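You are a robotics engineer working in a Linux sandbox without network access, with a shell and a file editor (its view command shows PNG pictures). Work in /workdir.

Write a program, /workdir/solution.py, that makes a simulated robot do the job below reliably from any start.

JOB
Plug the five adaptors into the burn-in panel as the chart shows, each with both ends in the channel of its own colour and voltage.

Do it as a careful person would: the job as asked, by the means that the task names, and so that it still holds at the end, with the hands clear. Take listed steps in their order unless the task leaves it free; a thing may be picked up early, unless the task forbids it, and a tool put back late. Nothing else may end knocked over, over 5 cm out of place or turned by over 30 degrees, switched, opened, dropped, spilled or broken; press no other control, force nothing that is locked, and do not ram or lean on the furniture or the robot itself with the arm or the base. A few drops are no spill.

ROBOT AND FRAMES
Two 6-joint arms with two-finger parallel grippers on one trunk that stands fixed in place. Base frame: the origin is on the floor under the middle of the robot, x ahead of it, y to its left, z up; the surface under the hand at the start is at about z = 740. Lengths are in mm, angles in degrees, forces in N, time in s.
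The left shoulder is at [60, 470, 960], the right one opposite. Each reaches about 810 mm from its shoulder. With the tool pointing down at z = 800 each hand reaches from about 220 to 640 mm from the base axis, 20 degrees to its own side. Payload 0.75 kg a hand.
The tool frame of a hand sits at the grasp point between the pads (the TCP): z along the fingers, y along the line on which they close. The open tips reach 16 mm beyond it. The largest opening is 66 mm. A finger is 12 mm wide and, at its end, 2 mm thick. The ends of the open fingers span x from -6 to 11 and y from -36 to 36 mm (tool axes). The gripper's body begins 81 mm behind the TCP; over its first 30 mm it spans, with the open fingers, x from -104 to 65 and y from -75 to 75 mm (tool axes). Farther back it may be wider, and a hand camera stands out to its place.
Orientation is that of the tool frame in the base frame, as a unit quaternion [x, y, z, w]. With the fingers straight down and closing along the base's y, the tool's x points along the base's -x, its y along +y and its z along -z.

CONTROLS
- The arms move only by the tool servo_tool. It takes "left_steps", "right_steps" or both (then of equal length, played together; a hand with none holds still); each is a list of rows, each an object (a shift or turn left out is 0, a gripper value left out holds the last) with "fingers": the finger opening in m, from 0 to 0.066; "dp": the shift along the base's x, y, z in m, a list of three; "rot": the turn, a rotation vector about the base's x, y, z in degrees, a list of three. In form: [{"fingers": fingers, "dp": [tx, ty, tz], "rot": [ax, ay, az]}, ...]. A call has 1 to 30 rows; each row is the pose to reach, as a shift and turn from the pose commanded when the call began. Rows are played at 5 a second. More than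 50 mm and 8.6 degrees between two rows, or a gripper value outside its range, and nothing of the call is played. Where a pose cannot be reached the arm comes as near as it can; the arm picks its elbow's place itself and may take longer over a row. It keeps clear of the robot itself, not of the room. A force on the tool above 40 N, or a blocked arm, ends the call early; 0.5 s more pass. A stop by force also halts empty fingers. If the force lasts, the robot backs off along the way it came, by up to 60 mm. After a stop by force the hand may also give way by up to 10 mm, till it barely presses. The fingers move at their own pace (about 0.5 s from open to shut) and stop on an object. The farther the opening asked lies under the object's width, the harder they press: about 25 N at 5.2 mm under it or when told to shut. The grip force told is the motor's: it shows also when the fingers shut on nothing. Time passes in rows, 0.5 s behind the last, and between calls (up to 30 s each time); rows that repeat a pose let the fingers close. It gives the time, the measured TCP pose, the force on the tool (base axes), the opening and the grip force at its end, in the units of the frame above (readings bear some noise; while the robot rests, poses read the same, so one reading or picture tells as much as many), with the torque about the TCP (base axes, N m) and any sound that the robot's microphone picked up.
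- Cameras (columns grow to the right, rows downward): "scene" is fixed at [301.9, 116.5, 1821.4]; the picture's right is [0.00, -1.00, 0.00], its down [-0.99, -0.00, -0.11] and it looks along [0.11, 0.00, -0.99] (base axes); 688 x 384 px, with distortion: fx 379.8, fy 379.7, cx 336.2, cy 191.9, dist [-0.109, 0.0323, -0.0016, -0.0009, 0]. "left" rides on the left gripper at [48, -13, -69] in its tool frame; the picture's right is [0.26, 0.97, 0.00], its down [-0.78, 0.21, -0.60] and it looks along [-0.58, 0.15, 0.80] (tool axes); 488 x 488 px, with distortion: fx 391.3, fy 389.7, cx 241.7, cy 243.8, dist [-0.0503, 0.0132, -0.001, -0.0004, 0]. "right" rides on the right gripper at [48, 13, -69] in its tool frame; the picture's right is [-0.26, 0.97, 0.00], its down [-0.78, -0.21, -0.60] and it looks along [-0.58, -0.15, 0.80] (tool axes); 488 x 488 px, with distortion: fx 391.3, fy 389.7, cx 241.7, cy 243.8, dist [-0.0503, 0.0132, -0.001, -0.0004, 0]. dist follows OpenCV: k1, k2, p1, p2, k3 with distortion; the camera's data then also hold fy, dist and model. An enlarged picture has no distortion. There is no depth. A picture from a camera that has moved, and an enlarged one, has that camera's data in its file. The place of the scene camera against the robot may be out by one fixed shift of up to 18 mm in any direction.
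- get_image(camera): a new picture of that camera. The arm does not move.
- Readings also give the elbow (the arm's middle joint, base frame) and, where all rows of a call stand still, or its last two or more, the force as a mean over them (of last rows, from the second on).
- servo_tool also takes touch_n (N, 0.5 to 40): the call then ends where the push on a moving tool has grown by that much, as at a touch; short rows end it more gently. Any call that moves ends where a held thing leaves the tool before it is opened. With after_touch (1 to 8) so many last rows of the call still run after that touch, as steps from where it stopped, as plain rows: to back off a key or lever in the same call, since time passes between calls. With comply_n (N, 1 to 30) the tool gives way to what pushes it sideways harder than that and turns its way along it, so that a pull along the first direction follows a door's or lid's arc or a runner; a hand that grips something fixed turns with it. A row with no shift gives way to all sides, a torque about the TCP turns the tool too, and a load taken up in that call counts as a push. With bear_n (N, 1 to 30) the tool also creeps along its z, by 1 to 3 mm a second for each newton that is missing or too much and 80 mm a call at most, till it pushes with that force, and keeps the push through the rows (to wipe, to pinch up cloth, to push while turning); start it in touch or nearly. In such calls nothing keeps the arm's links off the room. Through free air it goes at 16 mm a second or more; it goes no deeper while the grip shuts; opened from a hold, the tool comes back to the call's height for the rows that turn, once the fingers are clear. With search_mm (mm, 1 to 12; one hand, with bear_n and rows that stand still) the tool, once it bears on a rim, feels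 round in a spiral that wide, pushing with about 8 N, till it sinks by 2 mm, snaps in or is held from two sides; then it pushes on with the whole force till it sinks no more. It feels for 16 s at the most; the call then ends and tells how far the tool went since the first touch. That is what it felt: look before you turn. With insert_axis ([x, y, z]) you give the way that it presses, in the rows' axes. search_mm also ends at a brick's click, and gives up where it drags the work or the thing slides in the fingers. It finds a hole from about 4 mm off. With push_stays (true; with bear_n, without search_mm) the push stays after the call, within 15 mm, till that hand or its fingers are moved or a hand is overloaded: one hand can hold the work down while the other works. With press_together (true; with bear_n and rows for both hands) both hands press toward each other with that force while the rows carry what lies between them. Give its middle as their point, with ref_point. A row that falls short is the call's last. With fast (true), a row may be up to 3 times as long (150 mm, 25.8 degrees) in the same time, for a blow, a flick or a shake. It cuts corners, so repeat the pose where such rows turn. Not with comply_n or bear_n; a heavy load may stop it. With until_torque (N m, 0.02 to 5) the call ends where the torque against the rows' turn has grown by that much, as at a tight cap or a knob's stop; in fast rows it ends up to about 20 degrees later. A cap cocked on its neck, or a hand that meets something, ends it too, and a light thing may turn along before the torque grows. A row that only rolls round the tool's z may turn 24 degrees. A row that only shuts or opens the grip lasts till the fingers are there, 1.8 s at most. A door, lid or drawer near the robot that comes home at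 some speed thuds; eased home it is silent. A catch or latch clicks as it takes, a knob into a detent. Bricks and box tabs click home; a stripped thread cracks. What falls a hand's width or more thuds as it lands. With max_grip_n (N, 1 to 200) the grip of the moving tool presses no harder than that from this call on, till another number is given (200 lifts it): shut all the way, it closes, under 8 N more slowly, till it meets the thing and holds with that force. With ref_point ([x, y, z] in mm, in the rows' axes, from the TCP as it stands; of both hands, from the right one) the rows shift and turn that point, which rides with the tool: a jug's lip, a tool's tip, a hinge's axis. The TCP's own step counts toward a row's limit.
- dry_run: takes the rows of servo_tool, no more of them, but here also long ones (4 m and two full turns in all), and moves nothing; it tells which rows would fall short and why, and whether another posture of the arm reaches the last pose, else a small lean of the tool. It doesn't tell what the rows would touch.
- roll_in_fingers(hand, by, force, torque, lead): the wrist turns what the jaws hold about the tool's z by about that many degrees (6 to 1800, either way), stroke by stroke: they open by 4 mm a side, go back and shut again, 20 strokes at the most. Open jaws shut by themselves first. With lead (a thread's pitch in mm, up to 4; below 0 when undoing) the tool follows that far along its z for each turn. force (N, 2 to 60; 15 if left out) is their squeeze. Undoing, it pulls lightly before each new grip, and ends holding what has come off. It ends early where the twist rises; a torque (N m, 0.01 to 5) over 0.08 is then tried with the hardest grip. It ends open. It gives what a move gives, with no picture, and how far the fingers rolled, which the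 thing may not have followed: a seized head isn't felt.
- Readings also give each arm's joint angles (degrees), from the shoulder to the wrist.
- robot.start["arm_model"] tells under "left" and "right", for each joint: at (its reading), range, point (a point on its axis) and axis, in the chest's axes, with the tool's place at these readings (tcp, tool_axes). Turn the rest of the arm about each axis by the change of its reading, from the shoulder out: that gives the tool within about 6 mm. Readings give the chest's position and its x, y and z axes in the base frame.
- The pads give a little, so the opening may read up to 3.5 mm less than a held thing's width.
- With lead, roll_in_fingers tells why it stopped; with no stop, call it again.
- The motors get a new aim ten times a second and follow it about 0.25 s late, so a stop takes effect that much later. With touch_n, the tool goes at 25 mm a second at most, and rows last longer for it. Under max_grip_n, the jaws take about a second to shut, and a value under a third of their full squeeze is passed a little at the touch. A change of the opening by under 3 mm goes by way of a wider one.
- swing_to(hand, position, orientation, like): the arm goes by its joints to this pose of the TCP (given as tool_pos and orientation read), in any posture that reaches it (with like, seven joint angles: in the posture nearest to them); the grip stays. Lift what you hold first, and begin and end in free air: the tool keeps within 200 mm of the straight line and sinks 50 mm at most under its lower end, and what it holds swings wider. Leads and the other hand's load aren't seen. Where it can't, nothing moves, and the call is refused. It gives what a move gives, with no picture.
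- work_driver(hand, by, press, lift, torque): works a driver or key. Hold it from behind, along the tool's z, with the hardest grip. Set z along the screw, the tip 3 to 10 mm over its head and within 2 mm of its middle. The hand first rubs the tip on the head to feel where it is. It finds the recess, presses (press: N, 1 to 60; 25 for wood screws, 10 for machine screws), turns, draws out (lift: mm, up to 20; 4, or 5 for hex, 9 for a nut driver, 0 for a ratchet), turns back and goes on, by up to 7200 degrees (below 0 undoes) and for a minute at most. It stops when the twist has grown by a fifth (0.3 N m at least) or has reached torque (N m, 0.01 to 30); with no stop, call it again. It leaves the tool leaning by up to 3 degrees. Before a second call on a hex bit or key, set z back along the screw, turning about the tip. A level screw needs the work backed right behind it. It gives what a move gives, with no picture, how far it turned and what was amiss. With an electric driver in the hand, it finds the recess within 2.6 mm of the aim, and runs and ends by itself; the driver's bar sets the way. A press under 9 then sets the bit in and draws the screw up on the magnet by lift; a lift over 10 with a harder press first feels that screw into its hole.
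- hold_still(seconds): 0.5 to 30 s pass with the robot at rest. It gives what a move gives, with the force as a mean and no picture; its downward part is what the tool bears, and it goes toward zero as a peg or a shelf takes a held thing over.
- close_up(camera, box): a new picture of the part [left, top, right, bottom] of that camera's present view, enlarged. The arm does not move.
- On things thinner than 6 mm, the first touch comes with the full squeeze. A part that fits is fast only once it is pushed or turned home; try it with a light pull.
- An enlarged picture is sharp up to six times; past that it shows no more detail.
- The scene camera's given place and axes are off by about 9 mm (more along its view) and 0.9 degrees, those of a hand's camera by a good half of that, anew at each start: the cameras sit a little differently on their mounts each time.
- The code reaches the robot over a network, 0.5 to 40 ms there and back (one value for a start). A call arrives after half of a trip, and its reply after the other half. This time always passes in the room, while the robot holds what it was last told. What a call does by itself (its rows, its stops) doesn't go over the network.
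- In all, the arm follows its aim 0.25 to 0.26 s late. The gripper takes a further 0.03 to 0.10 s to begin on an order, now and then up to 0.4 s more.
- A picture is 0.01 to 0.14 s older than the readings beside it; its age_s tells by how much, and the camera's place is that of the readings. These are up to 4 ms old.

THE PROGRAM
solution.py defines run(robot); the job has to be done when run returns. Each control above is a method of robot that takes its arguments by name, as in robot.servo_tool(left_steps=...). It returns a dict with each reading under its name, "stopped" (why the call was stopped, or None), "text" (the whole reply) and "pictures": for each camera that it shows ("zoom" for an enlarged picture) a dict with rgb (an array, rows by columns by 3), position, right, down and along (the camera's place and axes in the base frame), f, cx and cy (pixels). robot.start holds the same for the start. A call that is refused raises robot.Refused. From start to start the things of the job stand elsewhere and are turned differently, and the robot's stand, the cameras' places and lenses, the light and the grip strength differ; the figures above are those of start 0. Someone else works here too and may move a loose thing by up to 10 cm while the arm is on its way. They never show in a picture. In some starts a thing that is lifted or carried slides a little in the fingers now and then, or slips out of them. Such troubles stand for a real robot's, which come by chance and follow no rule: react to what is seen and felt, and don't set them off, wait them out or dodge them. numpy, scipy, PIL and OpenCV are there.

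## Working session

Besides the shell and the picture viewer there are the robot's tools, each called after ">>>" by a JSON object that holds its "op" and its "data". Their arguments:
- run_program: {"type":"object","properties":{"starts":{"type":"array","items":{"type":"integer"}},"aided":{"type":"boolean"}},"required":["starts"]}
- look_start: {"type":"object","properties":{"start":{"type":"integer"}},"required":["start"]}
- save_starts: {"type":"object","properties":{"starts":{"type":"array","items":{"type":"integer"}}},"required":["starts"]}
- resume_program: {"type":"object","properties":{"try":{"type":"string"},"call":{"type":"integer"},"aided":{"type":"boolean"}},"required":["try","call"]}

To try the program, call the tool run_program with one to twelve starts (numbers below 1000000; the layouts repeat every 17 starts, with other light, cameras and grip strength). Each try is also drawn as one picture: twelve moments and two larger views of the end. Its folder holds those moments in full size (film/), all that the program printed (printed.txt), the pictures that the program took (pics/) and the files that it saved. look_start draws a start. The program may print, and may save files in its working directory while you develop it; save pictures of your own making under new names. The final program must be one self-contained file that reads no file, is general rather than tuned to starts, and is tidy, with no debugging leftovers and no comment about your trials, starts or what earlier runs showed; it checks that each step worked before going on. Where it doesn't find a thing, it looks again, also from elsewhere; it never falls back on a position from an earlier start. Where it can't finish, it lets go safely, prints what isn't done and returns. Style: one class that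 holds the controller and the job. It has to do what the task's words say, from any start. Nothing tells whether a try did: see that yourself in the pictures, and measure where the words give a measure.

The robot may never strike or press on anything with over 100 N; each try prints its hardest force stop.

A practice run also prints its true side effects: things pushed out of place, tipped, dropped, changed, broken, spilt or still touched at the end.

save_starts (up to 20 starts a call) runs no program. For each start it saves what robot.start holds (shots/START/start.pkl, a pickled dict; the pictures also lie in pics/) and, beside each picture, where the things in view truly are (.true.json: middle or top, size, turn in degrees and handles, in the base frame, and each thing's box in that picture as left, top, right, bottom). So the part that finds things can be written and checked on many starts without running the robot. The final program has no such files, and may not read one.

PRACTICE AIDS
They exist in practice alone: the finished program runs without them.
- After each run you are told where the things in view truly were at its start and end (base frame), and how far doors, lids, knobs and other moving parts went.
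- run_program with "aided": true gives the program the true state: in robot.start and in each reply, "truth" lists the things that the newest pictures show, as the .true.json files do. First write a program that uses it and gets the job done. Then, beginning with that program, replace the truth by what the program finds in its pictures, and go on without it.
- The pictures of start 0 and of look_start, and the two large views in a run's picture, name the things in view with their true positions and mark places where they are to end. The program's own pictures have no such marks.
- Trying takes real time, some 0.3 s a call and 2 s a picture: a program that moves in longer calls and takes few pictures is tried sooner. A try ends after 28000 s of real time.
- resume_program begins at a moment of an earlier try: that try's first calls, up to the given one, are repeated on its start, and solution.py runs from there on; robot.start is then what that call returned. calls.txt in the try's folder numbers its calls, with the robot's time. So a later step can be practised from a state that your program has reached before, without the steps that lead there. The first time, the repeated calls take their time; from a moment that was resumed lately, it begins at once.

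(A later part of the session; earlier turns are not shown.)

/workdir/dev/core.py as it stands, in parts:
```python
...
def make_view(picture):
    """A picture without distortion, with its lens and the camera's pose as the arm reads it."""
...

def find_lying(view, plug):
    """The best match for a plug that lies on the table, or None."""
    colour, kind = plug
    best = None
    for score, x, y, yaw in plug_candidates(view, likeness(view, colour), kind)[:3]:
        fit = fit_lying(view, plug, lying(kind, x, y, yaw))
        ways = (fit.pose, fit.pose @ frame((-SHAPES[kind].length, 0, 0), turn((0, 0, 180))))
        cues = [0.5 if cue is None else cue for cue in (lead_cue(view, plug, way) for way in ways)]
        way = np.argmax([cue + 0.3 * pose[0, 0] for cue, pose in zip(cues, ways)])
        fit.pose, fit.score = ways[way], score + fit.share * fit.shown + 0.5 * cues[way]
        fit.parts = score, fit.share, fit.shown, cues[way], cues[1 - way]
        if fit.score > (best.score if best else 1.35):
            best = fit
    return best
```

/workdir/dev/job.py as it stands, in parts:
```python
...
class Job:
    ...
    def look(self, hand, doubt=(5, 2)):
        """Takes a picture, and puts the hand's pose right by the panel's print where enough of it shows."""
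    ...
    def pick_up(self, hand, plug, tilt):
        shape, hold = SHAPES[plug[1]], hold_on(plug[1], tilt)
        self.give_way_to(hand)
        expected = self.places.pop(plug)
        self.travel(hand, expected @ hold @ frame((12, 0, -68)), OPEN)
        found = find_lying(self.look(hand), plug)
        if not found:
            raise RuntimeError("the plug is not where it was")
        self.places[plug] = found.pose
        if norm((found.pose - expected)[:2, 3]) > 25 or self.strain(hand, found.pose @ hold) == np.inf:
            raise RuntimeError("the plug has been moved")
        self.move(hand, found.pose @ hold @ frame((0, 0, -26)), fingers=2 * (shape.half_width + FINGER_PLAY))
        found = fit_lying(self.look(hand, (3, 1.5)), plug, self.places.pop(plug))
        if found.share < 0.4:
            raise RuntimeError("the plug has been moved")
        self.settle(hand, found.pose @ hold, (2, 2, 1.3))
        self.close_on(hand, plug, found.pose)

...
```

```bash
cd /workdir/dev; sed -n 421,900p job.py; cat debug.py
```

```text
            if len(refused) > 60:
                break
            if not any(abs(x - a) + abs(y - b) + abs(yaw - c) / 2 < 14 for a, b, c in refused):
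                if usable(lying(kind, x, y, yaw)):
                    return lying(kind, x, y, yaw)
                refused.append((x, y, yaw))
        raise RuntimeError("there is no place to lay the plug")

    def shift(self, plug, y, taker=None, lanes=()):
        """Lays a plug down near this y; with a taker, where that hand can take it on to its socket."""
        self.search(plug)
        kind, place = plug[1], self.places[plug]
        for hand in self.hands_for(place[1, 3]):
            if self.best_tilt(hand, kind, place) is not None:
                def usable(spot):
                    return (not taker or self.best_tilt(taker, kind, spot, socket_pose(*plug)) is not None) \
                        and self.best_tilt(hand, kind, spot, place) is not None

                spot = self.free_spot(plug, y, usable, lanes)
                self.pick_up(hand, plug, self.best_tilt(hand, kind, place, spot))
                return self.lay_down(hand, spot)
        self.places.pop(plug)
        raise RuntimeError("no hand reaches the plug")

    def in_lane(self, y, margin=14):
        """The colours of the loose plugs that lie in a lane along this y."""
        return {colour for (colour, kind), place in self.places.items()
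                if abs(carry(place, (-SHAPES[kind].length / 2, 0, 0))[1] - y) < 30 + SHAPES[kind].half_width + margin}

    def free_side(self, colour):
        """To which side (1 left, -1 right, 0 neither) what lies in the channel's lane can be moved."""
        in_the_way = self.in_lane(lane(colour)) - {colour}
        for side in (-1, 1):
            y = lane(colour) + side * CHANNEL_PITCH
            if len(in_the_way) == 1 and not self.in_lane(y, 0) - in_the_way and all(lane(done) != y for done, _ in self.plugged):
                return side
        return 0

    def clear_lane(self, colour):
        """Moves another adaptor from under the place where this one's lead will hang."""
        side = self.free_side(colour)
        for other in self.in_lane(lane(colour)) - {colour} if side else ():
            self.survey([lane(colour) + side * 60])
            for kind in sorted(SHAPES, key=lambda kind: -side * SHAPES[kind].socket):
                y = lane(colour) + side * 90 + SHAPES[kind].socket
                if (other, kind) in self.places and side * (y - self.places[other, kind][1, 3]) > 10:
                    self.shift((other, kind), y, lanes=[colour])
        self.cleared.add(colour)

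    # ------------------------------------------------------------ the job

    def plug_in(self, plug):
        socket = socket_pose(*plug)
        hand = self.hands_for(socket[1, 3])[0]
        self.search(plug)
        tilt = self.best_tilt(hand, plug[1], self.places[plug], socket)
        if tilt is None:
            near = self.hands_for(self.places[plug][1, 3])[0] == hand and abs(self.places[plug][1, 3] - self.middle()) > 80
            y = self.places[plug][1, 3] if near else self.middle()
            self.survey([y])
            return self.shift(plug, y, hand)
        self.pick_up(hand, plug, tilt)
        self.insert(hand)
        self.let_go(hand)
        self.confirm(hand, plug)

    def next_plug(self, plugs):
        """An adaptor that is begun is finished first.  Lanes that have to be cleared go while there is room;
        the lane in which the hands pass plugs to each other goes last.  The leading end goes first."""
        def rank(plug):
            colour, kind = plug
            begun = colour in self.cleared
            blocked = bool(self.in_lane(lane(colour)) - {colour})
            passing = abs(lane(colour) - self.middle()) < CHANNEL_PITCH / 2
            ys = [place[1, 3] for (other, _), place in self.places.items() if other == colour]
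            way = np.sign(lane(colour) - np.mean(ys)) if ys else 1
            return not begun, passing, 1 - blocked if self.free_side(colour) or not blocked else 2, lane(colour), -way * SHAPES[kind].socket

        return min(plugs, key=rank)

    def recover(self):
        """Lays down what a hand still holds, and lifts the hands clear."""
        for hand, arm in self.arms.items():
            for _ in range(3):
                try:
                    if arm.plug:
                        if self.pose(hand)[2, 3] > 35:
                            self.draw_out(hand)
                        held = arm.held
                        self.lay_down(hand, self.free_spot(arm.plug, self.pose(hand)[1, 3], lambda spot: self.strain(hand, spot @ inv(held)) < np.inf))
                    if self.pose(hand)[2, 3] < 60:
                        self.move(hand, self.pose(hand) @ frame((0, 0, -68)))
                    break
                except (RuntimeError, self.robot.Refused) as trouble:
                    print(f"{hand} hand: {trouble}")

    def attempt(self, what, step, *arguments):
        try:
            step(*arguments)
            return True
        except (RuntimeError, self.robot.Refused) as trouble:
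            print(f"{what}: {trouble}")
            self.recover()
            return False

    def advance(self, plug):
        if plug[0] not in self.cleared:
            self.clear_lane(plug[0])
        self.plug_in(plug)

    def check(self, plug):
        hand = self.hands_for(socket_pose(*plug)[1, 3])[0]
        self.give_way_to(hand)
        self.travel(hand, socket_pose(*plug) @ hold_on(plug[1], self.best_tilt(hand, plug[1], socket_pose(*plug))) @ frame((12, 0, -68)), OPEN)
        self.confirm(hand, plug)

    def run(self):
        try:
            for hand in HANDS:
                self.calibrate(hand)
        except (RuntimeError, self.robot.Refused) as trouble:
            return print(f"Nothing is done: {trouble}")
        self.attempt("survey", self.survey, (200, 30, -150, -300))
        tries = dict.fromkeys(self.loose(), 10)
        for _ in range(3):
            while plugs := [plug for plug in self.loose() if tries[plug]]:
                plug = self.next_plug(plugs)
                tries[plug] -= 1
                self.attempt(" ".join(plug), self.advance, plug)
            if all([self.attempt(" ".join(plug), self.check, plug)
                    for plug in sorted(self.plugged, key=lambda plug: socket_pose(*plug)[1, 3])]):
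                break
        for hand in HANDS:
            self.attempt(hand + " hand", self.rest, hand)
        print("Not plugged in: " + ", ".join(map(" ".join, self.loose())) if self.loose() else "All five adaptors are plugged in.")


def run(robot):
    Job(robot).run()


import pickle, time, os, traceback
np.set_printoptions(suppress=True, precision=1, linewidth=200)
class Debug(Job):
    def __init__(s, robot):
        super().__init__(robot); s.log=[]; s.rec=[]; s.stack=[]; s.out=open('trace.txt','w',buffering=1); s.npic=0
    def say(s,*a): print('%5.0f'%s.reading['time'],' '*len(s.stack),*a,file=s.out)
    def servo(s,hand,rows):
        try: super().servo(hand,rows)
        finally: s.rec.append((hand,rows,{},{k:v for k,v in s.reading.items() if k not in('pictures','arm_model','truth')},s.stack[-1] if s.stack else ''))
    def picture(s,hand):
        s.pic=s.robot.get_image(camera=hand)['pictures'][hand]; return make_view(s.pic)
    def look(s,hand,*a):
        before=s.pose(hand); arm=s.arms[hand]; guess=before@arm.mount; v=super().look(hand,*a); p=s.pose(hand)
        s.say('look',len(s.log),hand[0],v.panel.count,round(v.panel.share,2),'' if v.anchored else 'UNANCHORED',p[:3,3],'d',p[:3,3]-before[:3,3],turn_of(p@inv(before)))
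        s.log.append(dict(tag=s.stack[-1] if s.stack else '',hand=hand,pic=dict(s.pic,rgb=cv2.imencode('.png',s.pic['rgb'])[1]),camera=v.camera,guess=guess,mount=arm.mount,opening=s.opening(hand),grey=arm.grey,plug=arm.plug,held=arm.held,plugged=set(s.plugged),anchored=v.anchored,places=dict(s.places),args=s.args,time=s.reading['time']))
        return v
    def move(s,hand,*poses,**k):
        super().move(hand,*poses,**k); p=s.pose(hand); e=p[:3,3]-poses[-1][:3,3]; r=turn_of(p@inv(poses[-1]))
        if s.stack and s.stack[-1] in('find_way_in','press_home','draw_out'): s.say('.',k.get('push'),s.depth(hand),s.reading[hand+'_contact_force'])
        elif norm(e)>6 or norm(r)>2.5: s.say('MISS',hand,poses[-1][:3,3],e,r,s.reading[hand+'_joint angles'])
def short(a):
    if isinstance(a,np.ndarray) and a.shape==(4,4): return '(%.0f %.0f %.0f y%.0f)'%(*a[:3,3],np.degrees(np.arctan2(a[1,0],a[0,0])))
    if isinstance(a,SimpleNamespace): return 'fit x %s n %d share %.2f shown %.2f'%(a.x,a.count,a.share,a.shown)+(' '+short(a.pose) if hasattr(a,'pose') else '')+(' score %.2f %s'%(a.score,[round(float(p),2) for p in a.parts]) if hasattr(a,'parts') else '')
    if isinstance(a,tuple): return ' '.join(map(short,a))
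    if isinstance(a,float): return '%.1f'%a
    return '' if callable(a) else str(a)
def wrap(name,enter):
    def f(s,*a,**k):
        if enter: s.say(name,short(a))
        s.stack.append(name); s.args=[x for x in a if not callable(x)]
        try: r=getattr(Job,name)(s,*a,**k)
        except RuntimeError as e:
            if not hasattr(e,'told'): e.told=1; s.say('TROUBLE',e)
            raise
        finally: s.stack.pop()
        if r is not None: s.say(name,'->',short(r))
        if name=='close_on': s.say('grip',s.opening(a[0]),inv(s.arms[a[0]].held)[:3,3])
        if name=='survey': s.say(*[c[:3]+k[0]+short(p) for (c,k),p in s.places.items()])
        return r
    setattr(Debug,name,f)
for n in 'survey pick_up lay_down insert confirm clear_lane plug_in recover check calibrate'.split(): wrap(n,True)
for n in 'measure_hold measure_gap find_way_in press_home draw_out free_spot close_on'.split(): wrap(n,False)
def run(robot):
    global find_lying
    j=Debug(robot); inner=find_lying
    def find_lying(v,plug):
        r=inner(v,plug)
        if j.stack and j.stack[-1]!='survey': j.say('found',short(r))
        return r
    try: (EXPERIMENT if 'EXPERIMENT' in globals() else Debug.run)(j)
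    finally:
        pickle.dump(j.log,open('log.pkl','wb'))
        pickle.dump((dict((k,v) for k,v in robot.start.items() if k!='pictures'),j.rec),open('rec.pkl','wb'))
```

```bash
cd /workdir/dev; cat t1.py offl.py ls.py an5.py; nproc; free -g
```

```text
exec(open('offl.py').read())
for s in range(17):
    j=Job(Fake(s)); t=time.process_time(); T=[o for o in truth(s) if 'lead' not in o['name'] and 'centre' in o]
    for h in HANDS:
        j.calibrate(h); v=j.look(h); line=''
        for plug in j.loose():
            f=find_lying(v,plug)
            if f:
                sh=SHAPES[plug[1]]; c=carry(f.pose,((sh.pins-sh.length)/2,0,0))+[540,130,740]
                o=min((o for o in T if ('barrel' in o['name'])==(plug[1]=='load')),key=lambda o:norm(c-o['centre']))
                d=norm((c-o['centre'])[:2]); dy=(np.degrees(np.arctan2(f.pose[1,0],f.pose[0,0]))-90-o['yaw']+180)%360-180
                line+=' %s%s %.2f'%(plug[0][:3],plug[1][0],f.score)+('' if d<4 and abs(dy)<7 else '!!(%s %.0f %.0f %s)'%(c[:2],d,dy,np.round(np.array(f.parts)*100)))
        print(s,h[0],j.arms[h].offset,line)
print(time.process_time()-t)
exec(open('core.py').read()); exec(open('job.py').read())
import pickle,glob,json,time,sys
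np.set_printoptions(suppress=True,precision=1,linewidth=220)
def truth(s):
    t=json.load(open(glob.glob(f'../shots/{s}/pics/*scene*.true.json')[0])); return t if isinstance(t,list) else t.get('things',t)
class Fake:
    Refused=KeyError
    def __init__(r,s): r.start=pickle.load(open(f'../shots/{s}/start.pkl','rb'))
    def get_image(r,camera): return r.start
import sys,pickle,cv2,numpy as np,glob
d=sorted(glob.glob('/workdir/runs/'+sys.argv[1]+'*'))[-1]; size=int(sys.argv[2]); cols=int(sys.argv[3]); tags=sys.argv[4:]
L=pickle.load(open(d+'/log.pkl','rb')); ims=[]
for i,e in enumerate(L):
    if tags and e['tag'] not in tags and str(i) not in tags: continue
    im=cv2.resize(cv2.rotate(e['pic']['rgb'][:,:,::-1],cv2.ROTATE_180),(size,size),interpolation=cv2.INTER_AREA if size<488 else cv2.INTER_CUBIC)
    cv2.putText(im,f"{i} {e['hand'][0]} {e['tag']}",(3,14),0,.5,(255,0,255),1); ims.append(im)
while len(ims)%cols: ims.append(ims[0]*0)
cv2.imwrite('/workdir/v/a.png',np.vstack([np.hstack(ims[i:i+cols]) for i in range(0,len(ims),cols)]))
exec(open('core.py').read())
import pickle,glob
np.set_printoptions(suppress=True,precision=2,linewidth=220)
def getlog(pre): return pickle.load(open(sorted(glob.glob('../runs/'+pre+'*'))[-1]+'/log.pkl','rb'))
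def viewof(e):
    v=make_view(e['pic']); v.camera=e['camera']; balance(v,e['grey']); return v
def draw(v,to_cam,solids,im=None,col=(255,0,255),s=1):
    im=cv2.resize((255*(v.rgb.clip(0,255)/255)**.6)[:,:,::-1].astype(np.uint8),None,fx=s,fy=s,interpolation=cv2.INTER_CUBIC) if im is None else im
    for sol in solids:
        for u in pixels(v,to_cam,outline(v,to_cam,sol,6)[0]): cv2.circle(im,tuple(int(round(a*s+(s-1)/2)) for a in u),1,col,-1)
    return im
if __name__=='__main__':
    L=getlog('011'); ims=[]
    V=[viewof(L[i]) for i in (37,35)]
    S=socket_pose('black','load')
    for v in V:
        sol=plug_solid(Shape(28,6.25,6.25,.3,10,0,0,0))
        f=fit_solids(v,lambda x:inv(v.camera)@S@frame(x),[sol],likeness(v,'black'),[1,1,1],(6,4,3)); print(f.x,f.share,v.rgb.shape)
        ims.append(cv2.rotate(draw(v,inv(v.camera)@S@frame(f.x),[sol]),cv2.ROTATE_180))
    v=viewof(L[27]); P=L[27]['poses']['left']@L[25]['held'][0]
    a=np.arange(16)*np.pi/8; pin=np.vstack([np.c_[0*a+x,2.75*np.cos(a),2.75*np.sin(a)] for x in (1,11)])
    ims.append(cv2.rotate(draw(v,inv(v.camera)@P,[sol+[1,0,0],pin]),cv2.ROTATE_180))
    cv2.imwrite('../v/a.png',np.hstack([cv2.resize(i,(560,560)) for i in ims]))
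2
               total        used        free      shared  buff/cache   available
Mem:               3           0           3           0           0           3
Swap:              0           0           0
```

```bash
cd /workdir/dev; python - <<'E'
s=open('core.py').read()
s=s.replace('''def find_lying(view, plug):
    """The best match for a plug that lies on the table, or None."""''','''def find_lying(view, plug, expected=None):
    """The best match for a plug that lies on the table, or None.  Less will do at an expected place."""''')
s=s.replace('''        if fit.score > (best.score if best else 1.35):''','''        if expected is not None and norm((fit.pose - expected)[:2, 3]) < 15:
            fit.score += 0.45
        if fit.score > (best.score if best else 1.76):''')
open('core.py','w').write(s)
s=open('job.py').read()
s=s.replace('''found = find_lying(self.look(hand), plug)
        if not found:''','''found = find_lying(self.look(hand), plug, expected)
        if not found:''')
s=s.replace('''found = find_lying(self.look(hand), plug)
        if found:''','''found = find_lying(self.look(hand), plug, place)
        if found:''')
open('job.py','w').write(s)
s=open('debug.py').read()
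s=s.replace('''    def find_lying(v,plug):
        r=inner(v,plug)''','''    def find_lying(v,plug,*a):
        r=inner(v,plug,*a)''')
open('debug.py','w').write(s)
s=open('ls.py').read()
s=s.replace("e['pic']['rgb'][:,:,::-1]","cv2.imdecode(e['pic']['rgb'],1)[:,:,::-1]")
open('ls.py','w').write(s)
s=open('an5.py').read()
s=s.replace("v=make_view(e['pic'])","v=make_view(dict(e['pic'],rgb=cv2.imdecode(e['pic']['rgb'],1)))")
open('an5.py','w').write(s)
E
cat core.py job.py debug.py > ../solution.py; python -c "
import ast;ast.parse(open('/workdir/solution.py').read())"
```

```text
(no output)
```

>>> {"op": "run_program", "data": {"starts": [0,3]}}

```text
start 0: the program ran to its end; ended at 547 s after 553 calls; force stops 1, the hardest at 40 N; side effects: none; picture: runs/012_start0/film.png
truly, at the start (base frame, mm): adaptor lead middle [330.0, 246.0, 744.0]; mains adaptor middle [463.0, 264.0, 752.0], turned -92.0 degrees; barrel plug middle [464.0, 212.0, 746.0], turned -93.0 degrees; adaptor lead middle [336.0, 315.0, 744.0]; mains adaptor middle [439.0, 401.0, 752.0], turned -59.0 degrees; barrel plug middle [468.0, 357.0, 746.0], turned -65.0 degrees; adaptor lead middle [334.0, 52.0, 743.0]; mains adaptor middle [465.0, 21.0, 752.0], turned -114.0 degrees; barrel plug middle [446.0, -28.0, 746.0], turned -116.0 degrees; adaptor lead middle [290.0, -140.0, 743.0]; mains adaptor middle [411.0, -82.0, 752.0], turned -76.0 degrees; barrel plug middle [427.0, -131.0, 746.0], turned -76.0 degrees; adaptor lead middle [317.0, 123.0, 744.0]; mains adaptor middle [455.0, 137.0, 752.0], turned -92.0 degrees; barrel plug middle [447.0, 86.0, 746.0], turned -97.0 degrees
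truly, at the end (base frame, mm): adaptor lead middle [402.0, 357.0, 774.0]; mains adaptor middle [527.0, 408.0, 795.0], turned -90.0 degrees; barrel plug middle [531.0, 348.0, 795.0], turned -90.0 degrees; adaptor lead middle [424.0, 308.0, 774.0]; mains adaptor middle [527.0, 284.0, 795.0], turned -90.0 degrees; barrel plug middle [531.0, 224.0, 795.0], turned -90.0 degrees; adaptor lead middle [399.0, 136.0, 767.0]; mains adaptor middle [527.0, 160.0, 795.0], turned -90.0 degrees; barrel plug middle [531.0, 100.0, 795.0], turned -89.0 degrees; adaptor lead middle [399.0, 11.0, 767.0]; mains adaptor middle [527.0, 36.0, 795.0], turned -89.0 degrees; barrel plug middle [531.0, -24.0, 795.0], turned -90.0 degrees; adaptor lead middle [410.0, -81.0, 769.0]; mains adaptor middle [526.0, -88.0, 794.0], turned -90.0 degrees; barrel plug middle [531.0, -148.0, 795.0], turned -90.0 degrees; bus bar middle [358.0, -375.0, 755.0], turned -90.0 degrees
blue load: stopped in row 1 (left hand): the force on the tool passed its limit at 40 N (the readings are from after the stop); the commanded pose is now the measured one
All five adaptors are plugged in.

start 3: the program ran to its end; ended at 473 s after 453 calls; force stops 0; side effects: none; picture: runs/012_start3/film.png
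truly, at the start (base frame, mm): adaptor lead middle [360.0, 270.0, 743.0]; mains adaptor middle [492.0, 297.0, 752.0], turned -90.0 degrees; barrel plug middle [496.0, 245.0, 746.0], turned -90.0 degrees; adaptor lead middle [324.0, 384.0, 743.0]; mains adaptor middle [453.0, 420.0, 752.0], turned -86.0 degrees; barrel plug middle [461.0, 369.0, 746.0], turned -86.0 degrees; adaptor lead middle [341.0, -20.0, 743.0]; mains adaptor middle [473.0, 6.0, 752.0], turned -90.0 degrees; barrel plug middle [477.0, -46.0, 746.0], turned -90.0 degrees; adaptor lead middle [270.0, -134.0, 743.0]; mains adaptor middle [402.0, -107.0, 752.0], turned -90.0 degrees; barrel plug middle [406.0, -159.0, 746.0], turned -90.0 degrees; adaptor lead middle [336.0, 130.0, 743.0]; mains adaptor middle [471.0, 127.0, 752.0], turned -103.0 degrees; barrel plug middle [463.0, 75.0, 746.0], turned -103.0 degrees
truly, at the end (base frame, mm): adaptor lead middle [399.0, 382.0, 767.0]; mains adaptor middle [527.0, 408.0, 795.0], turned -90.0 degrees; barrel plug middle [531.0, 348.0, 795.0], turned -90.0 degrees; adaptor lead middle [399.0, 256.0, 767.0]; mains adaptor middle [527.0, 284.0, 795.0], turned -89.0 degrees; barrel plug middle [531.0, 224.0, 795.0], turned -90.0 degrees; adaptor lead middle [399.0, 135.0, 767.0]; mains adaptor middle [527.0, 160.0, 795.0], turned -90.0 degrees; barrel plug middle [531.0, 100.0, 795.0], turned -89.0 degrees; adaptor lead middle [399.0, 14.0, 766.0]; mains adaptor middle [527.0, 36.0, 795.0], turned -90.0 degrees; barrel plug middle [531.0, -24.0, 795.0], turned -91.0 degrees; adaptor lead middle [399.0, -121.0, 766.0]; mains adaptor middle [527.0, -88.0, 794.0], turned -90.0 degrees; barrel plug middle [531.0, -148.0, 795.0], turned -90.0 degrees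; bus bar middle [358.0, -375.0, 755.0], turned -90.0 degrees
black load: the plug is not where it was
All five adaptors are plugged in.
```

```bash
cd /workdir/runs/012_start0; wc trace.txt; grep -v ' \. ' trace.txt | cut -c1-200 | head -230
```

```text
  673  8476 45405 trace.txt
    0  calibrate left
    0  calibrate right
    0  survey 200 30 -150 -300
    3   MISS right [-200. -420.  190.] [-2.7 -0.3  5.4] [ 0.9  0.  -0.4] [30.3, -1.1, 0.0, 111.8, 3.5, 70.2, 25.8]
    5   look 0 l 202 1.0  [-201.9  198.1  178.3] d [ 0.4 -2.2  2.9] [-0.3  0.1 -0.1]
    7   MISS left [-200.   30.  170.] [-0.6  1.9 -7.4] [ 0.7 -0.  -0.2] [48.9, 15.2, 0.0, 97.8, -3.4, 66.6, 48.1]
    7   look 1 l 253 1.0  [-205.4   30.9  159.4] d [-4.8 -1.  -3.2] [-0.8  0.5 -0.1]
   12   MISS right [-200. -150.  170.] [-1.2 -1.3 -7.6] [-1.   0.5  0.6] [58.5, 36.3, 0.0, 62.1, -1.6, 80.2, 54.5]
   12   look 2 r 235 1.0  [-200.4 -153.6  163.3] d [ 0.8 -2.4  0.9] [-0.5  0.3  0.8]
   14   MISS right [-200. -300.  170.] [ 4.  -1.9  4.8] [ 0.2 -0.1 -0.5] [46.6, 11.8, 0.0, 99.2, -0.7, 65.4, 44.6]
   14   look 3 r 99 1.0  [-195.2 -299.6  175.6] d [0.8 2.3 0.8] [-0.1  0.4  0.5]
   14  blum(-89 278 12 y31) blul(-63 231 6 y23) whim(-63 134 12 y-2) whil(-66 82 6 y-3) redm(-72 7 12 y-2) blam(-63 -114 12 y-24) blal(-85 -162 6 y-26) yelm(-116 -209 12 y14) yell(-103 -259 6 y14)
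   14  clear_lane red
   14   survey [-308.0]
   15    look 4 r 93 1.0  [-201.2 -307.5  171.1] d [-0.1 -0.3  0.4] [-0.2  0.1  0. ]
   15   blum(-89 278 12 y31) blul(-63 231 6 y23) whim(-63 134 12 y-2) whil(-66 82 6 y-3) redm(-72 7 12 y-2) blam(-63 -114 12 y-24) blal(-85 -162 6 y-26) yelm(-116 -208 12 y14) yell(-103 -259 6 y14)
   15   free_spot -> (-96 -336 6 y0)
   15   pick_up right yellow load 21
   18    look 5 r 146 1.0  [-156.5 -271.7   62.6] d [-2.1  0.7  1.1] [0.4 0.5 1.5]
   18    found fit x [-0.1  0.4 -0.1 -0.   0.   4. ] n 34 share 0.92 shown 1.00 (-104 -259 6 y14) score 2.66 [0.8, 0.92, 1.0, 0.99, 0.0]
   19    look 6 r 73 1.0  [-130.6 -268.5   27.6] d [-0.8 -1.4  1.1] [0.1 0.7 0.8]
   21    grip 11.4 [-13.5   0.   -1.7]
   21   lay_down right (-96 -336 6 y0)
   24    MISS right [-109.5 -336.    29.7] [ 2.9  4.1 11.2] [ 0.7 -1.  -0.1] [41.4, 27.2, 0.0, 109.3, -27.4, 29.1, 63.5]
   24     look 7 r 0 0.0 UNANCHORED [-106.6 -331.9   40.8] d [0. 0. 0.] [-0.  0.  0.]
   24    measure_hold -> fit x [ 0.7 -0.3  0.7 -0.1 -0.5  0.3] n 23 share 0.77 shown 0.51 (-92 -332 44 y0)
   28    MISS right [-146.  -336.6   63.1] [-1.9 -0.9 -9.8] [-0.9  0.6  0.1] [44.9, 21.8, 0.0, 115.1, -26.6, 32.1, 65.7]
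   28    look 8 r 29 1.0  [-146.  -335.2   52.4] d [ 1.9  2.4 -0.9] [ 0.1 -0.6 -0.8]
   28    found fit x [-0.1 -0.1 -0.1 -0.   0.  -0.7] n 35 share 0.90 shown 1.00 (-97 -335 6 y-1) score 2.64 [0.79, 0.9, 1.0, 1.0, 0.0]
   28   free_spot -> (-164 -306 12 y30)
   28   pick_up right yellow mains 12
   31    look 9 r 151 1.0  [-161.5 -224.5   70.2] d [-0.4 -2.1 -0.5] [-0.8 -0.4 -0.8]
   31    found fit x [-0.4  0.6  0.2 -0.  -0.   4. ] n 74 share 0.96 shown 1.00 (-116 -208 12 y14) score 2.79 [0.88, 0.96, 1.0, 1.0, 0.0]
   32    look 10 r 77 1.0  [-142.8 -215.8   29.2] d [-1.   0.8 -1.6] [ 0.  -0.4 -0. ]
   34    grip 30.8 [-22.7   0.   -3.8]
   34   lay_down right (-164 -306 12 y30)
   37    MISS right [-183.5 -316.9   33.2] [ 0.2  4.8 12.6] [ 1.4 -0.3  0.2] [43.7, 21.2, 0.0, 115.3, 0.5, 31.8, 11.2]
   37     look 11 r 93 1.0  [-183.6 -313.8   47.7] d [-0.3 -1.8  1.9] [-0.6  1.   0.8]
   37    measure_hold -> fit x [-0.5 -0.1  1.   0.1  1.5 -0. ] n 74 share 0.83 shown 0.73 (-164 -303 52 y31)
   39    MISS right [-183.  -316.4    6.7] [1.5 6.2 2.1] [ 0.8 -0.8  0.4] [44.7, 26.7, 0.0, 117.1, -3.8, 22.0, 16.5]
   39    MISS right [-183.  -316.4    6.7] [1.6 6.1 2. ] [ 0.8 -0.8  0.3] [44.8, 26.7, 0.0, 117.2, -4.1, 21.9, 16.8]
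   42    MISS right [-209.  -328.4   67. ] [-0.1 -3.6 -6. ] [-1.   0.9 -0.4] [45.6, 15.0, 0.0, 122.4, -3.8, 30.5, 17.6]
   42    look 12 r 160 1.0  [-208.  -330.9   58.7] d [ 1.1  1.1 -2.3] [ 0.2  0.  -0.1]
   42    found fit x [-0.7  0.2  0.2 -0.  -0.   0.7] n 74 share 0.96 shown 1.00 (-163 -297 12 y31) score 2.82 [0.91, 0.96, 1.0, 1.0, 0.0]
   42  plug_in red load
   42   survey 200 30 -150 -300 -200
   45    look 13 l 200 1.0  [-196.   202.7  169.3] d [2.7 2.1 1.4] [ 0.8 -0.4  0. ]
   47    look 14 l 251 1.0  [-204.    29.3  164.2] d [-2.4 -2.3 -1.1] [-0.7  0.6 -0.1]
   49    MISS left [-200.  270.  190.] [ 4.9 -3.   6.5] [-0.5 -0.8  0.6] [13.8, -6.5, 0.0, 118.2, -1.0, 69.7, 12.8]
   51    MISS right [-200. -150.  170.] [  0.4  -2.  -10.8] [-1.   0.5  0.4] [58.9, 35.6, 0.0, 64.3, -3.0, 77.5, 57.9]
   51    look 15 r 233 1.0  [-199.  -152.   159.2] d [ 0.6 -0.1 -0. ] [ 0.1 -1.6 -1.4]
   54    MISS right [-200. -300.  170.] [2.4 1.9 6.7] [ 0.3 -0.3 -0.9] [47.2, 11.8, 0.0, 98.9, -1.1, 65.8, 45.8]
   54    look 16 r 98 1.0  [-196.3 -296.6  177.2] d [1.4 1.5 0.5] [-0.5  0.4  0.4]
   54   blum(-89 278 12 y31) blul(-63 231 6 y24) whim(-63 134 12 y-2) whil(-66 82 6 y-2) redm(-72 7 12 y-2) blam(-63 -114 12 y-24) blal(-85 -162 6 y-27) yell(-103 -335 6 y3) yelm(-163 -297 12 y31)
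   54   survey -370 -220 -70 110 290 -140
   55    look 17 r 0 0.0 UNANCHORED [-142.  -374.   171.8] d [0. 0. 0.] [0. 0. 0.]
   57    MISS right [-140. -220.  170.] [-1.5  3.5 -5.8] [-0.4  0.2  0.8] [48.8, 30.7, 0.0, 71.8, -1.1, 74.2, 46.1]
   57    look 18 r 147 1.0  [-143.1 -219.7  164.1] d [-1.6 -3.3 -0.1] [ 0.3 -0.1 -0.3]
   60    MISS right [-200. -420.  190.] [ 3.8 -0.6  8.5] [ 0.7 -0.8 -0.6] [30.4, -0.9, 0.0, 111.2, 3.0, 69.5, 27.5]
   62    MISS left [-140.  -70.  170.] [-0.6  2.  -8.5] [ 0.9  0.3 -0.6] [50.9, 38.7, 0.0, 58.6, -3.8, 82.9, 49.0]
   62    look 19 l 204 1.0  [-140.6  -68.6  161.8] d [ 0.  -0.6  0.3] [-0.   0.1  0.3]
   65    MISS left [-140.  110.  170.] [2.6 1.6 6.2] [-0.3  0.2  0.5] [34.1, 13.1, 0.0, 97.4, -3.1, 67.7, 33.6]
   65    look 20 l 172 1.0  [-135.   111.8  177.1] d [2.4 0.2 0.9] [ 0.4 -0.6 -0.1]
   67    look 21 l 94 1.0  [-141.5  289.4  173.3] d [0.3 1.5 0.8] [ 1.6 -0.6  0.4]
   67   blum(-90 278 12 y31) blul(-63 231 6 y26) whim(-63 134 12 y-2) whil(-67 82 6 y-3) redm(-72 7 12 y-2) blam(-63 -115 12 y-26) blal(-85 -162 6 y-26) yell(-103 -335 6 y4) yelm(-163 -297 12 y31) red
   67   survey [np.float64(-132.23305683039686)]
   70    MISS left [-200.  -132.2  170. ] [ 0.3  1.4 -9.9] [ 1.7 -0.1 -0.8] [59.7, 42.9, 0.0, 51.7, -2.5, 85.6, 56.5]
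   70    look 22 l 288 1.0  [-203.1 -134.1  157.7] d [-3.5 -3.3 -2.4] [-2.3  1.5 -0.5]
   70   blum(-90 278 12 y31) blul(-63 231 6 y26) whim(-63 134 12 y-2) whil(-67 82 6 y-3) redm(-72 7 12 y-2) blam(-62 -114 12 y-24) blal(-85 -162 6 y-26) yell(-103 -335 6 y4) yelm(-163 -297 12 y31) red
   70   free_spot -> (-182 -147 6 y-30)
   70   pick_up left red load 24
   72    MISS left [-136.1  -39.1   61.1] [ 2.4 -0.7 16.8] [-1.7 -0.3 -0.2] [53.6, 30.7, 0.0, 93.3, -25.2, 43.0, 62.2]
   72    look 23 l 199 1.0  [-136.7  -42.3   81.5] d [-2.9 -2.5  3.6] [ 0.   0.4 -0.1]
   72    found fit x [-1.   0.3 -0.   0.   0.   3.6] n 33 share 0.89 shown 1.00 (-84 -45 6 y-6) score 2.63 [0.78, 0.89, 1.0, 1.0, 0.0]
   74    MISS left [-108.4  -42.4   27.6] [ -4.2   4.6 -13.2] [ 1.1  0.9 -0.1] [51.5, 41.4, 0.0, 88.4, -28.0, 39.9, 63.3]
   74    look 24 l 38 1.0  [-113.   -37.8   15.1] d [-0.4  0.   0.7] [0.1 0.5 0.5]
   76    grip 11.4 [-13.4   0.   -2.3]
   76   lay_down left (-182 -147 6 y-30)
   79    MISS left [-193.5 -140.5   29.1] [ 6.1 -8.7 13.5] [-1.6 -0.8  0. ] [63.2, 41.2, 0.0, 83.3, -24.1, 37.0, 48.5]
   79     look 25 l 53 1.0  [-188.4 -147.3   42. ] d [-1.1  2.  -0.6] [-0.3 -1.  -0.6]
   79    measure_hold -> fit x [ 1.   0.1  0.6  0.   1.  -0.1] n 16 share 0.70 shown 0.38 (-176 -154 45 y-31)
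   83    MISS left [-232.9 -121.8   59.2] [ -2.1  11.2 -15.3] [2.  1.1 0.6] [66.5, 34.5, 0.0, 94.9, -26.1, 37.3, 53.8]
   83    look 26 l 204 1.0  [-235.4 -112.9   42. ] d [-0.3 -2.3 -1.9] [-0.1  0.2  0.2]
   83    found fit x [-1.3 -0.3 -0.1  0.   0.   0.7] n 33 share 0.89 shown 1.00 (-185 -144 6 y-29) score 2.53 [0.73, 0.89, 1.0, 0.92, 0.0]
   83  plug_in red load
   83   pick_up right red load 24
   86    MISS left [-200.  270.  190.] [-2.5 -4.3  5.6] [-0.5  0.1  0.7] [13.3, -6.5, 0.0, 118.6, -1.2, 69.7, 12.6]
   89    MISS right [-230.9 -118.7   61.1] [ -2.4  -3.1 -10.3] [-1.9 -0.   0.3] [71.5, 50.0, 0.0, 62.3, -23.8, 73.1, 105.4]
   89    look 27 r 147 1.0  [-232.5 -118.8   53.6] d [0.9 3.1 2.9] [ 1.6 -1.3  1. ]
   89    found fit x [-0.5  0.1 -0.1 -0.   0.   0.5] n 33 share 0.89 shown 1.00 (-185 -145 6 y-30) score 2.58 [0.76, 0.89, 1.0, 0.95, 0.0]
   90    look 28 r 74 1.0  [-203.2 -133.4   26.5] d [-0.9  0.2 -1. ] [-0.   0.   0.3]
   93    grip 11.5 [-13.6   0.   -3.3]
   93   insert right
   96    MISS right [ -45.6 -278.    79.3] [-3.4  0.3  8.1] [ 0.9  1.1 -0.1] [41.8, 33.5, 0.0, 85.6, -18.4, 46.4, 51.1]
   96     look 29 r 59 0.98  [ -51.3 -279.    88.2] d [-2.3 -1.3  0.7] [-1.4  0.5  0.4]
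   96    measure_hold -> fit x [ 0.7 -0.1 -0.3 -0.1  0.2  0.5] n 22 share 0.79 shown 0.49 (-37 -279 91 y1)
   98    MISS right [ -31.3 -277.9   51.7] [ 0.   2.2 -8.2] [-0.4  0.5  0.3] [40.9, 40.6, 0.0, 82.6, -21.1, 41.7, 53.6]
   98     look 30 r 32 1.0  [ -27.8 -274.3   42.8] d [ 3.5  1.4 -0.6] [-1.2  1.8 -1. ]
   98    measure_hold -> fit x [ 0.3 -0.  -0.2 -0.1  0.1  0.4] n 22 share 0.79 shown 0.49 (-13 -274 45 y-0)
  102    find_way_in -> True
  107    press_home -> False
  111    find_way_in -> True
  112    press_home -> False
  117    find_way_in -> True
  121    press_home -> False
  126    find_way_in -> True
  132    press_home -> True
  134   confirm right red load
  134     look 31 r 65 0.96  [ -49.8 -276.4  111.8] d [-2.4 -0.1  0. ] [ 1.1 -1.8  0.8]
  134    measure_gap -> -0.5 fit x [ 0.5 -0.5 -0.1 -0.4  0.5 -0.2] n 34 share 0.89 shown 1.00 (0 -279 54 y-0)
  134  plug_in red mains
  134   survey [np.float64(-133.6059540754157)]
  136    MISS right [-200. -420.  190.] [1.9 0.6 8.1] [ 0.3 -0.9 -0.3] [31.0, -0.7, 0.0, 111.4, 1.6, 69.5, 29.5]
  139    MISS left [-200.  -133.6  170. ] [ -0.6   2.  -12.4] [ 1.3  0.2 -0.7] [59.6, 43.6, 0.0, 50.8, -4.7, 86.6, 57.4]
  139    look 32 l 272 1.0  [-196.1 -128.3  156. ] d [ 4.5  3.4 -1.6] [-0.  -0.1  0.3]
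  139   blum(-90 278 12 y31) blul(-63 231 6 y26) whim(-63 134 12 y-2) whil(-67 82 6 y-3) redm(-72 7 12 y-2) blam(-62 -114 12 y-25) blal(-89 -161 6 y-37) yell(-103 -335 6 y4) yelm(-163 -297 12 y31)
  139   free_spot -> (-210 -167 12 y-15)
  139   pick_up left red mains 24
  142    MISS left [-132.4    8.9   65.3] [ 3.1 -2.  17.4] [-1.2 -1.1 -0.1] [50.4, 25.9, 0.0, 101.0, -28.1, 41.1, 66.4]
  142    look 33 l 154 1.0  [-132.5    4.7   84.8] d [-3.1 -2.2  2.1] [-0.2  0.3 -0.3]
  142    found fit x [-0.2 -0.4  0.1 -0.  -0.  -0.5] n 70 share 0.96 shown 1.00 (-72 7 12 y-0) score 2.53 [0.87, 0.96, 1.0, 0.5, 0.0]
  143    MISS left [-104.8    7.7   31.9] [ -3.4   3.9 -11.8] [0.5 1.1 0.2] [47.5, 36.7, 0.0, 96.2, -29.7, 37.9, 67.9]
  143    look 34 l 90 1.0  [-107.6   11.2   19.1] d [ 0.6 -0.4 -1. ] [-0.1  0.2  0.1]
  145    grip 31.2 [-21.5   0.   -4.5]
  145   lay_down left (-210 -167 12 y-15)
  149     look 35 l 122 0.98  [-231.4 -161.9   34.7] d [-2.5  0.4  1.1] [ 0.2  0.1 -0. ]
  149    measure_hold -> fit x [ 1.3 -0.1 -0.5 -0.  -0.9  0.5] n 78 share 0.93 shown 0.69 (-209 -168 39 y-14)
  153    look 36 l 236 1.0  [-266.9 -150.7   60.9] d [ 1.  -0.8 -1.7] [-0.1  0.3 -0.1]
  153    found fit x [-0.7 -0.2  0.3 -0.  -0.   4.7] n 73 share 0.95 shown 1.00 (-209 -168 12 y-15) score 2.71 [0.81, 0.95, 1.0, 1.0, 0.0]
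  153  plug_in red mains
  153   pick_up right red mains 24
  157    MISS left [-200.  270.  190.] [-5.6 -3.1  5. ] [-1.2  0.6  0.7] [13.3, -7.5, 0.0, 119.5, -1.1, 69.4, 12.5]
  159    look 37 r 141 1.0  [-265.  -152.3   61.6] d [1.6 0.5 0.7] [ 0.9 -0.3 -0.1]
  159    found fit x [ 0.1  0.2  0.3 -0.  -0.   4.6] n 72 share 0.95 shown 1.00 (-210 -167 12 y-15) score 2.70 [0.81, 0.95, 1.0, 1.0, 0.0]
  161    look 38 r 95 1.0  [-238.8 -160.8   29.8] d [-0.1  0.3 -0.4] [ 0.1  0.  -0.1]
  163    grip 31.1 [-22.8   0.   -4.4]
  163   insert right
  166    MISS right [ -60.8 -218.    78.2] [-0.4  4.  10.6] [ 1.8  0.  -0.4] [48.1, 38.9, 0.0, 75.9, -19.8, 50.8, 57.7]
  166     look 39 r 40 1.0  [ -62.1 -214.7   88.9] d [-0.8 -0.7  0.1] [-1.4  0.4 -0.4]
  166    measure_hold -> fit x [ 0.6 -0.1 -0.1  0.1 -0.2 -0. ] n 76 share 0.94 shown 0.70 (-39 -215 93 y-1)
  167    MISS right [ -46.5 -217.9   50.3] [ -2.9  -3.5 -14. ] [-1.1  0.9  0.3] [46.6, 45.4, 0.0, 74.5, -21.0, 46.9, 57.0]
  167     look 40 r 44 0.96  [ -50.8 -221.2   36.2] d [-1.4  0.2 -0.1] [-0.3 -0.3 -0.5]
  167    measure_hold -> fit x [-0.1 -0.   0.1  0.   0.3 -0. ] n 71 share 0.88 shown 0.70 (-27 -221 40 y-0)
  173    find_way_in -> False
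  178    find_way_in -> False
  183    find_way_in -> False
  189    find_way_in -> False
  191     look 41 r 39 1.0  [ -57.1 -217.2   76.7] d [ 2.1  0.4 -0.6] [0.3 0.1 0.6]
  191    measure_hold -> fit x [-0.   0.   0.1  0.1 -1.5 -0.1] n 78 share 0.94 shown 0.72 (-34 -217 82 y1)
  192     look 42 r 43 1.0  [ -47.4 -219.6   52.9] d [-0.8 -0.9  0.5] [-0.4  0.5 -0.3]
  192    measure_hold -> fit x [-0.2  0.   0.2  0.1  0.4  0.2] n 72 share 0.87 shown 0.72 (-24 -220 57 y-0)
  197    find_way_in -> False
  205    find_way_in -> False
  212    find_way_in -> True
  217    press_home -> True
  219   confirm right red mains
  219     look 43 r 70 1.0  [ -54.9 -217.   108.7] d [ 1.2  0.8 -0.1] [ 0.6 -0.5  0.4]
  219    measure_gap -> -1.0 fit x [ 1.   0.  -0.2  0.2 -1.2 -0.2] n 72 share 0.95 shown 1.00 (1 -218 55 y-0)
  219  clear_lane blue
  219   survey [64.0]
  221    MISS right [-200. -420.  190.] [-0.   4.3  9.6] [ 0.9 -1.  -0.7] [31.4, -1.5, 0.0, 112.0, 2.2, 69.0, 29.8]
  223    look 44 l 237 1.0  [-193.3   68.2  165.2] d [5.2 6.2 0.4] [ 0.6 -1.3  0.2]
  223   blum(-90 278 12 y31) blul(-63 231 6 y26) whim(-63 134 12 y-2) whil(-66 82 6 y-2) blam(-62 -114 12 y-25) blal(-89 -161 6 y-37) yell(-103 -335 6 y4) yelm(-163 -297 12 y31)
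  223   free_spot -> (-132 4 6 y0)
  223   pick_up left white load 24
  225    look 45 l 194 1.0  [-121.7   82.3   62.6] d [-3.1 -5.   2.5] [-0.4  0.6 -0.3]
  225    found fit x [-1.6  0.9 -0.   0.   0.  -2.8] n 31 share 0.82 shown 1.00 (-67 82 6 y-3) score 2.55 [0.79, 0.82, 1.0, 1.0, 0.0]
  227    look 46 l 35 1.0  [-90.9  82.5  26.3] d [ 0.7 -0.4 -0.6] [-0.1  0.8  0.1]
  229    grip 11.5 [-12.9   0.   -2.4]
  229   lay_down left (-132 4 6 y0)
  232    MISS left [-144.9    4.    29. ] [ 4.6 -4.5 13. ] [-1.5 -1.1  0.2] [52.5, 31.2, 0.0, 102.6, -34.9, 36.6, 78.0]
  232     look 47 l 50 0.98  [-143.3   -1.8   42.2] d [-3.  -1.3  0.2] [-0.3  0.2  0.1]
  232    measure_hold -> fit x [ 2.5 -0.   0.5  0.   0.7 -0. ] n 15 share 0.68 shown 0.37 (-128 -2 45 y0)
  235    TROUBLE stopped in row 1 (left hand): the force on the tool passed its limit at 40 N (the readings are from after the stop); the commanded pose is now the measured one
  235  recover 
  236  clear_lane blue
  236   survey [64.0]
  237    look 48 l 238 1.0  [-192.3   65.2  166.4] d [ 7.2  3.  -3.4] [ 0.9 -2.1 -0.3]
  237   blum(-90 278 12 y31) blul(-63 231 6 y26) whim(-63 134 12 y-2) blam(-62 -114 12 y-25) blal(-89 -161 6 y-37) yell(-103 -335 6 y4) yelm(-163 -297 12 y31) whil(-133 5 6 y-5)
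  237   free_spot -> (-89 56 12 y0)
  237   pick_up left white mains 21
  239    look 49 l 149 1.0  [-123.2  136.    74.9] d [-2.7 -0.4  5.2] [-0.   0.4  0.1]
  239    found fit x [-0.3  0.5  0.1 -0.  -0.  -1.9] n 67 share 0.92 shown 1.00 (-63 134 12 y-2) score 2.74 [0.88, 0.92, 1.0, 1.0, 0.41]
  241    look 50 l 85 1.0  [-98.9 133.6  27.6] d [-0.5 -1.3 -2.4] [-0.1  0.3  0.2]
  243    grip 31.2 [-21.1   0.   -5.1]
  243   lay_down left (-89 56 12 y0)
  246    MISS left [-110.1   56.    31.9] [ 3.7 -6.5 12.9] [-0.9 -1.1  0.1] [43.0, 29.3, 0.0, 103.8, -25.6, 35.1, 60.6]
  246     look 51 l 61 1.0  [-107.9   50.9   45.4] d [-1.5  1.4  0.6] [-0.3  0.5 -1.2]
  246    measure_hold -> fit x [ 1.8 -0.1 -0.4  0.1 -1.  -0. ] n 53 share 0.63 shown 0.69 (-85 50 51 y-1)
  249    MISS left [-147.7   57.4   62.4] [-1.8  2.7 -7.3] [0.7 1.  0.3] [46.3, 24.7, 0.0, 109.1, -24.5, 39.1, 62.9]
  249    look 52 l 174 1.0  [-147.9   58.6   52.3] d [ 1.6 -1.4 -2.9] [-0.  -0.1  0.5]
  249    found fit x [-0.1 -0.1  0.  -0.  -0.  -0.2] n 73 share 0.92 shown 1.00 (-90 55 12 y-0) score 2.75 [0.88, 0.92, 1.0, 1.0, 0.53]
  249  plug_in blue load
  249   pick_up left blue load 24
  251    MISS left [-110.6  208.5   61.1] [ 0.6 -1.1 10.9] [-0.3 -1.4 -0.1] [28.9, 15.9, 0.0, 121.4, -36.4, 35.3, 81.8]
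  251    look 53 l 116 1.0  [-110.2  206.9   74.5] d [-0.2 -0.5  2.5] [-0.6  0.9  0.4]
  251    found fit x [-0.9  0.2 -0.1  0.   0.  -4.8] n 35 share 0.92 shown 1.00 (-63 231 6 y25) score 2.68 [0.81, 0.92, 1.0, 1.0, 0.0]
  253    MISS left [-85.5 220.2  27.6] [-2.2  1.  -9.7] [0.3 1.2 0.3] [25.3, 26.9, 0.0, 117.5, -42.1, 29.9, 84.8]
  253    look 54 l 54 1.0  [-89.4 219.9  15. ] d [-1.7 -1.2 -2.9] [-0.  -0.4 -0.3]
  255    grip 11.6 [-13.9   0.   -3. ]
  255   insert left
  258    MISS left [-45.9  94.   79.6] [-1.  -4.7  6.2] [-0.6 -0.5 -0.4] [35.0, 26.7, 0.0, 99.1, -25.1, 37.8, 50.9]
  258     look 55 l 92 1.0  [-46.1  93.1  89.4] d [0.8 3.8 3.5] [ 0.4 -0.9 -0. ]
  258    measure_hold -> fit x [ 2.3  0.1 -1.8  0.1  0.1 -0.2] n 17 share 0.74 shown 0.39 (-30 93 91 y-1)
  259    MISS left [-33.2  93.9  53.4] [ -1.9   6.  -11.3] [0.7 0.8 0.2] [33.3, 33.8, 0.0, 96.6, -25.5, 35.2, 51.2]
  259     look 56 l 18 0.9 UNANCHORED [-35.1  99.9  42.1] d [0. 0. 0.] [-0.  0.  0.]
  259    measure_hold -> fit x [ 0.6 -0.  -0.6  0.   0.2 -0.1] n 17 share 0.74 shown 0.40 (-18 100 42 y0)
  266    find_way_in -> True
  270    press_home -> True
  272   confirm left blue load
  272     look 57 l 130 1.0  [-47.4  93.2 108.3] d [ 2.7 -1.1 -1.2] [ 0.3 -0.1  0.1]
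  272    measure_gap -> -0.7 fit x [ 0.7 -0.2 -0.1  0.4 -0.2  0.4] n 37 share 0.93 shown 1.00 (1 94 55 y0)
  272  plug_in blue mains
  272   pick_up left blue mains 24
  274    MISS left [-142.   246.3   65.2] [ 1.3 -3.  14.7] [ 0.1 -1.5 -0. ] [26.7, 9.7, 0.0, 129.8, -38.3, 34.5, 87.2]
  274    look 58 l 82 1.0  [-143.1  239.9   78.3] d [-2.4 -3.3 -1.6] [-1.2  0.5  0.5]
  274    found fit x [-0.7 -0.3 -0.1  0.   0.   1.6] n 69 share 0.96 shown 1.00 (-91 276 12 y32) score 2.75 [0.84, 0.96, 1.0, 1.0, 0.0]
  276    MISS left [-118.3  259.3   31.6] [-2.1  1.6 -8.9] [ 0.2  0.9 -0.3] [21.8, 21.4, 0.0, 126.5, -46.1, 28.3, 91.2]
  276    look 59 l 23 0.88 UNANCHORED [-120.4  260.9   22.7] d [0. 0. 0.] [ 0. -0. -0.]
  278    grip 31.1 [-21.9   0.   -4.5]
  278   insert left
  281    MISS left [-59.9 154.   78.1] [-0.8 -0.6  7.2] [-0.7 -0.1  0.3] [28.2, 20.1, 0.0, 110.5, -24.6, 31.7, 45.6]
  281     look 60 l 44 1.0  [-59.  157.6  88.6] d [1.6 4.2 3.4] [ 0.9 -0.9 -0.3]
  281    measure_hold -> fit x [ 2.4  0.  -0.7 -0.1 -0.7  0.3] n 76 share 0.92 shown 0.70 (-35 158 93 y0)
  282    MISS left [-47.3 154.   50.8] [ -2.4   0.9 -11.5] [ 0.5  0.5 -0. ] [27.5, 28.5, 0.0, 107.6, -25.0, 28.2, 45.7]
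  282     look 61 l 49 1.0  [-50.6 154.4  39.8] d [-0.9 -0.5  0.5] [-0.3  0.5 -0.2]
  282    measure_hold -> fit x [-0.3 -0.2  0.4 -0.3 -0.2 -0.3] n 76 share 0.93 shown 0.69 (-27 154 44 y-0)
  288    find_way_in -> False
  292    find_way_in -> True
  296    press_home -> True
```

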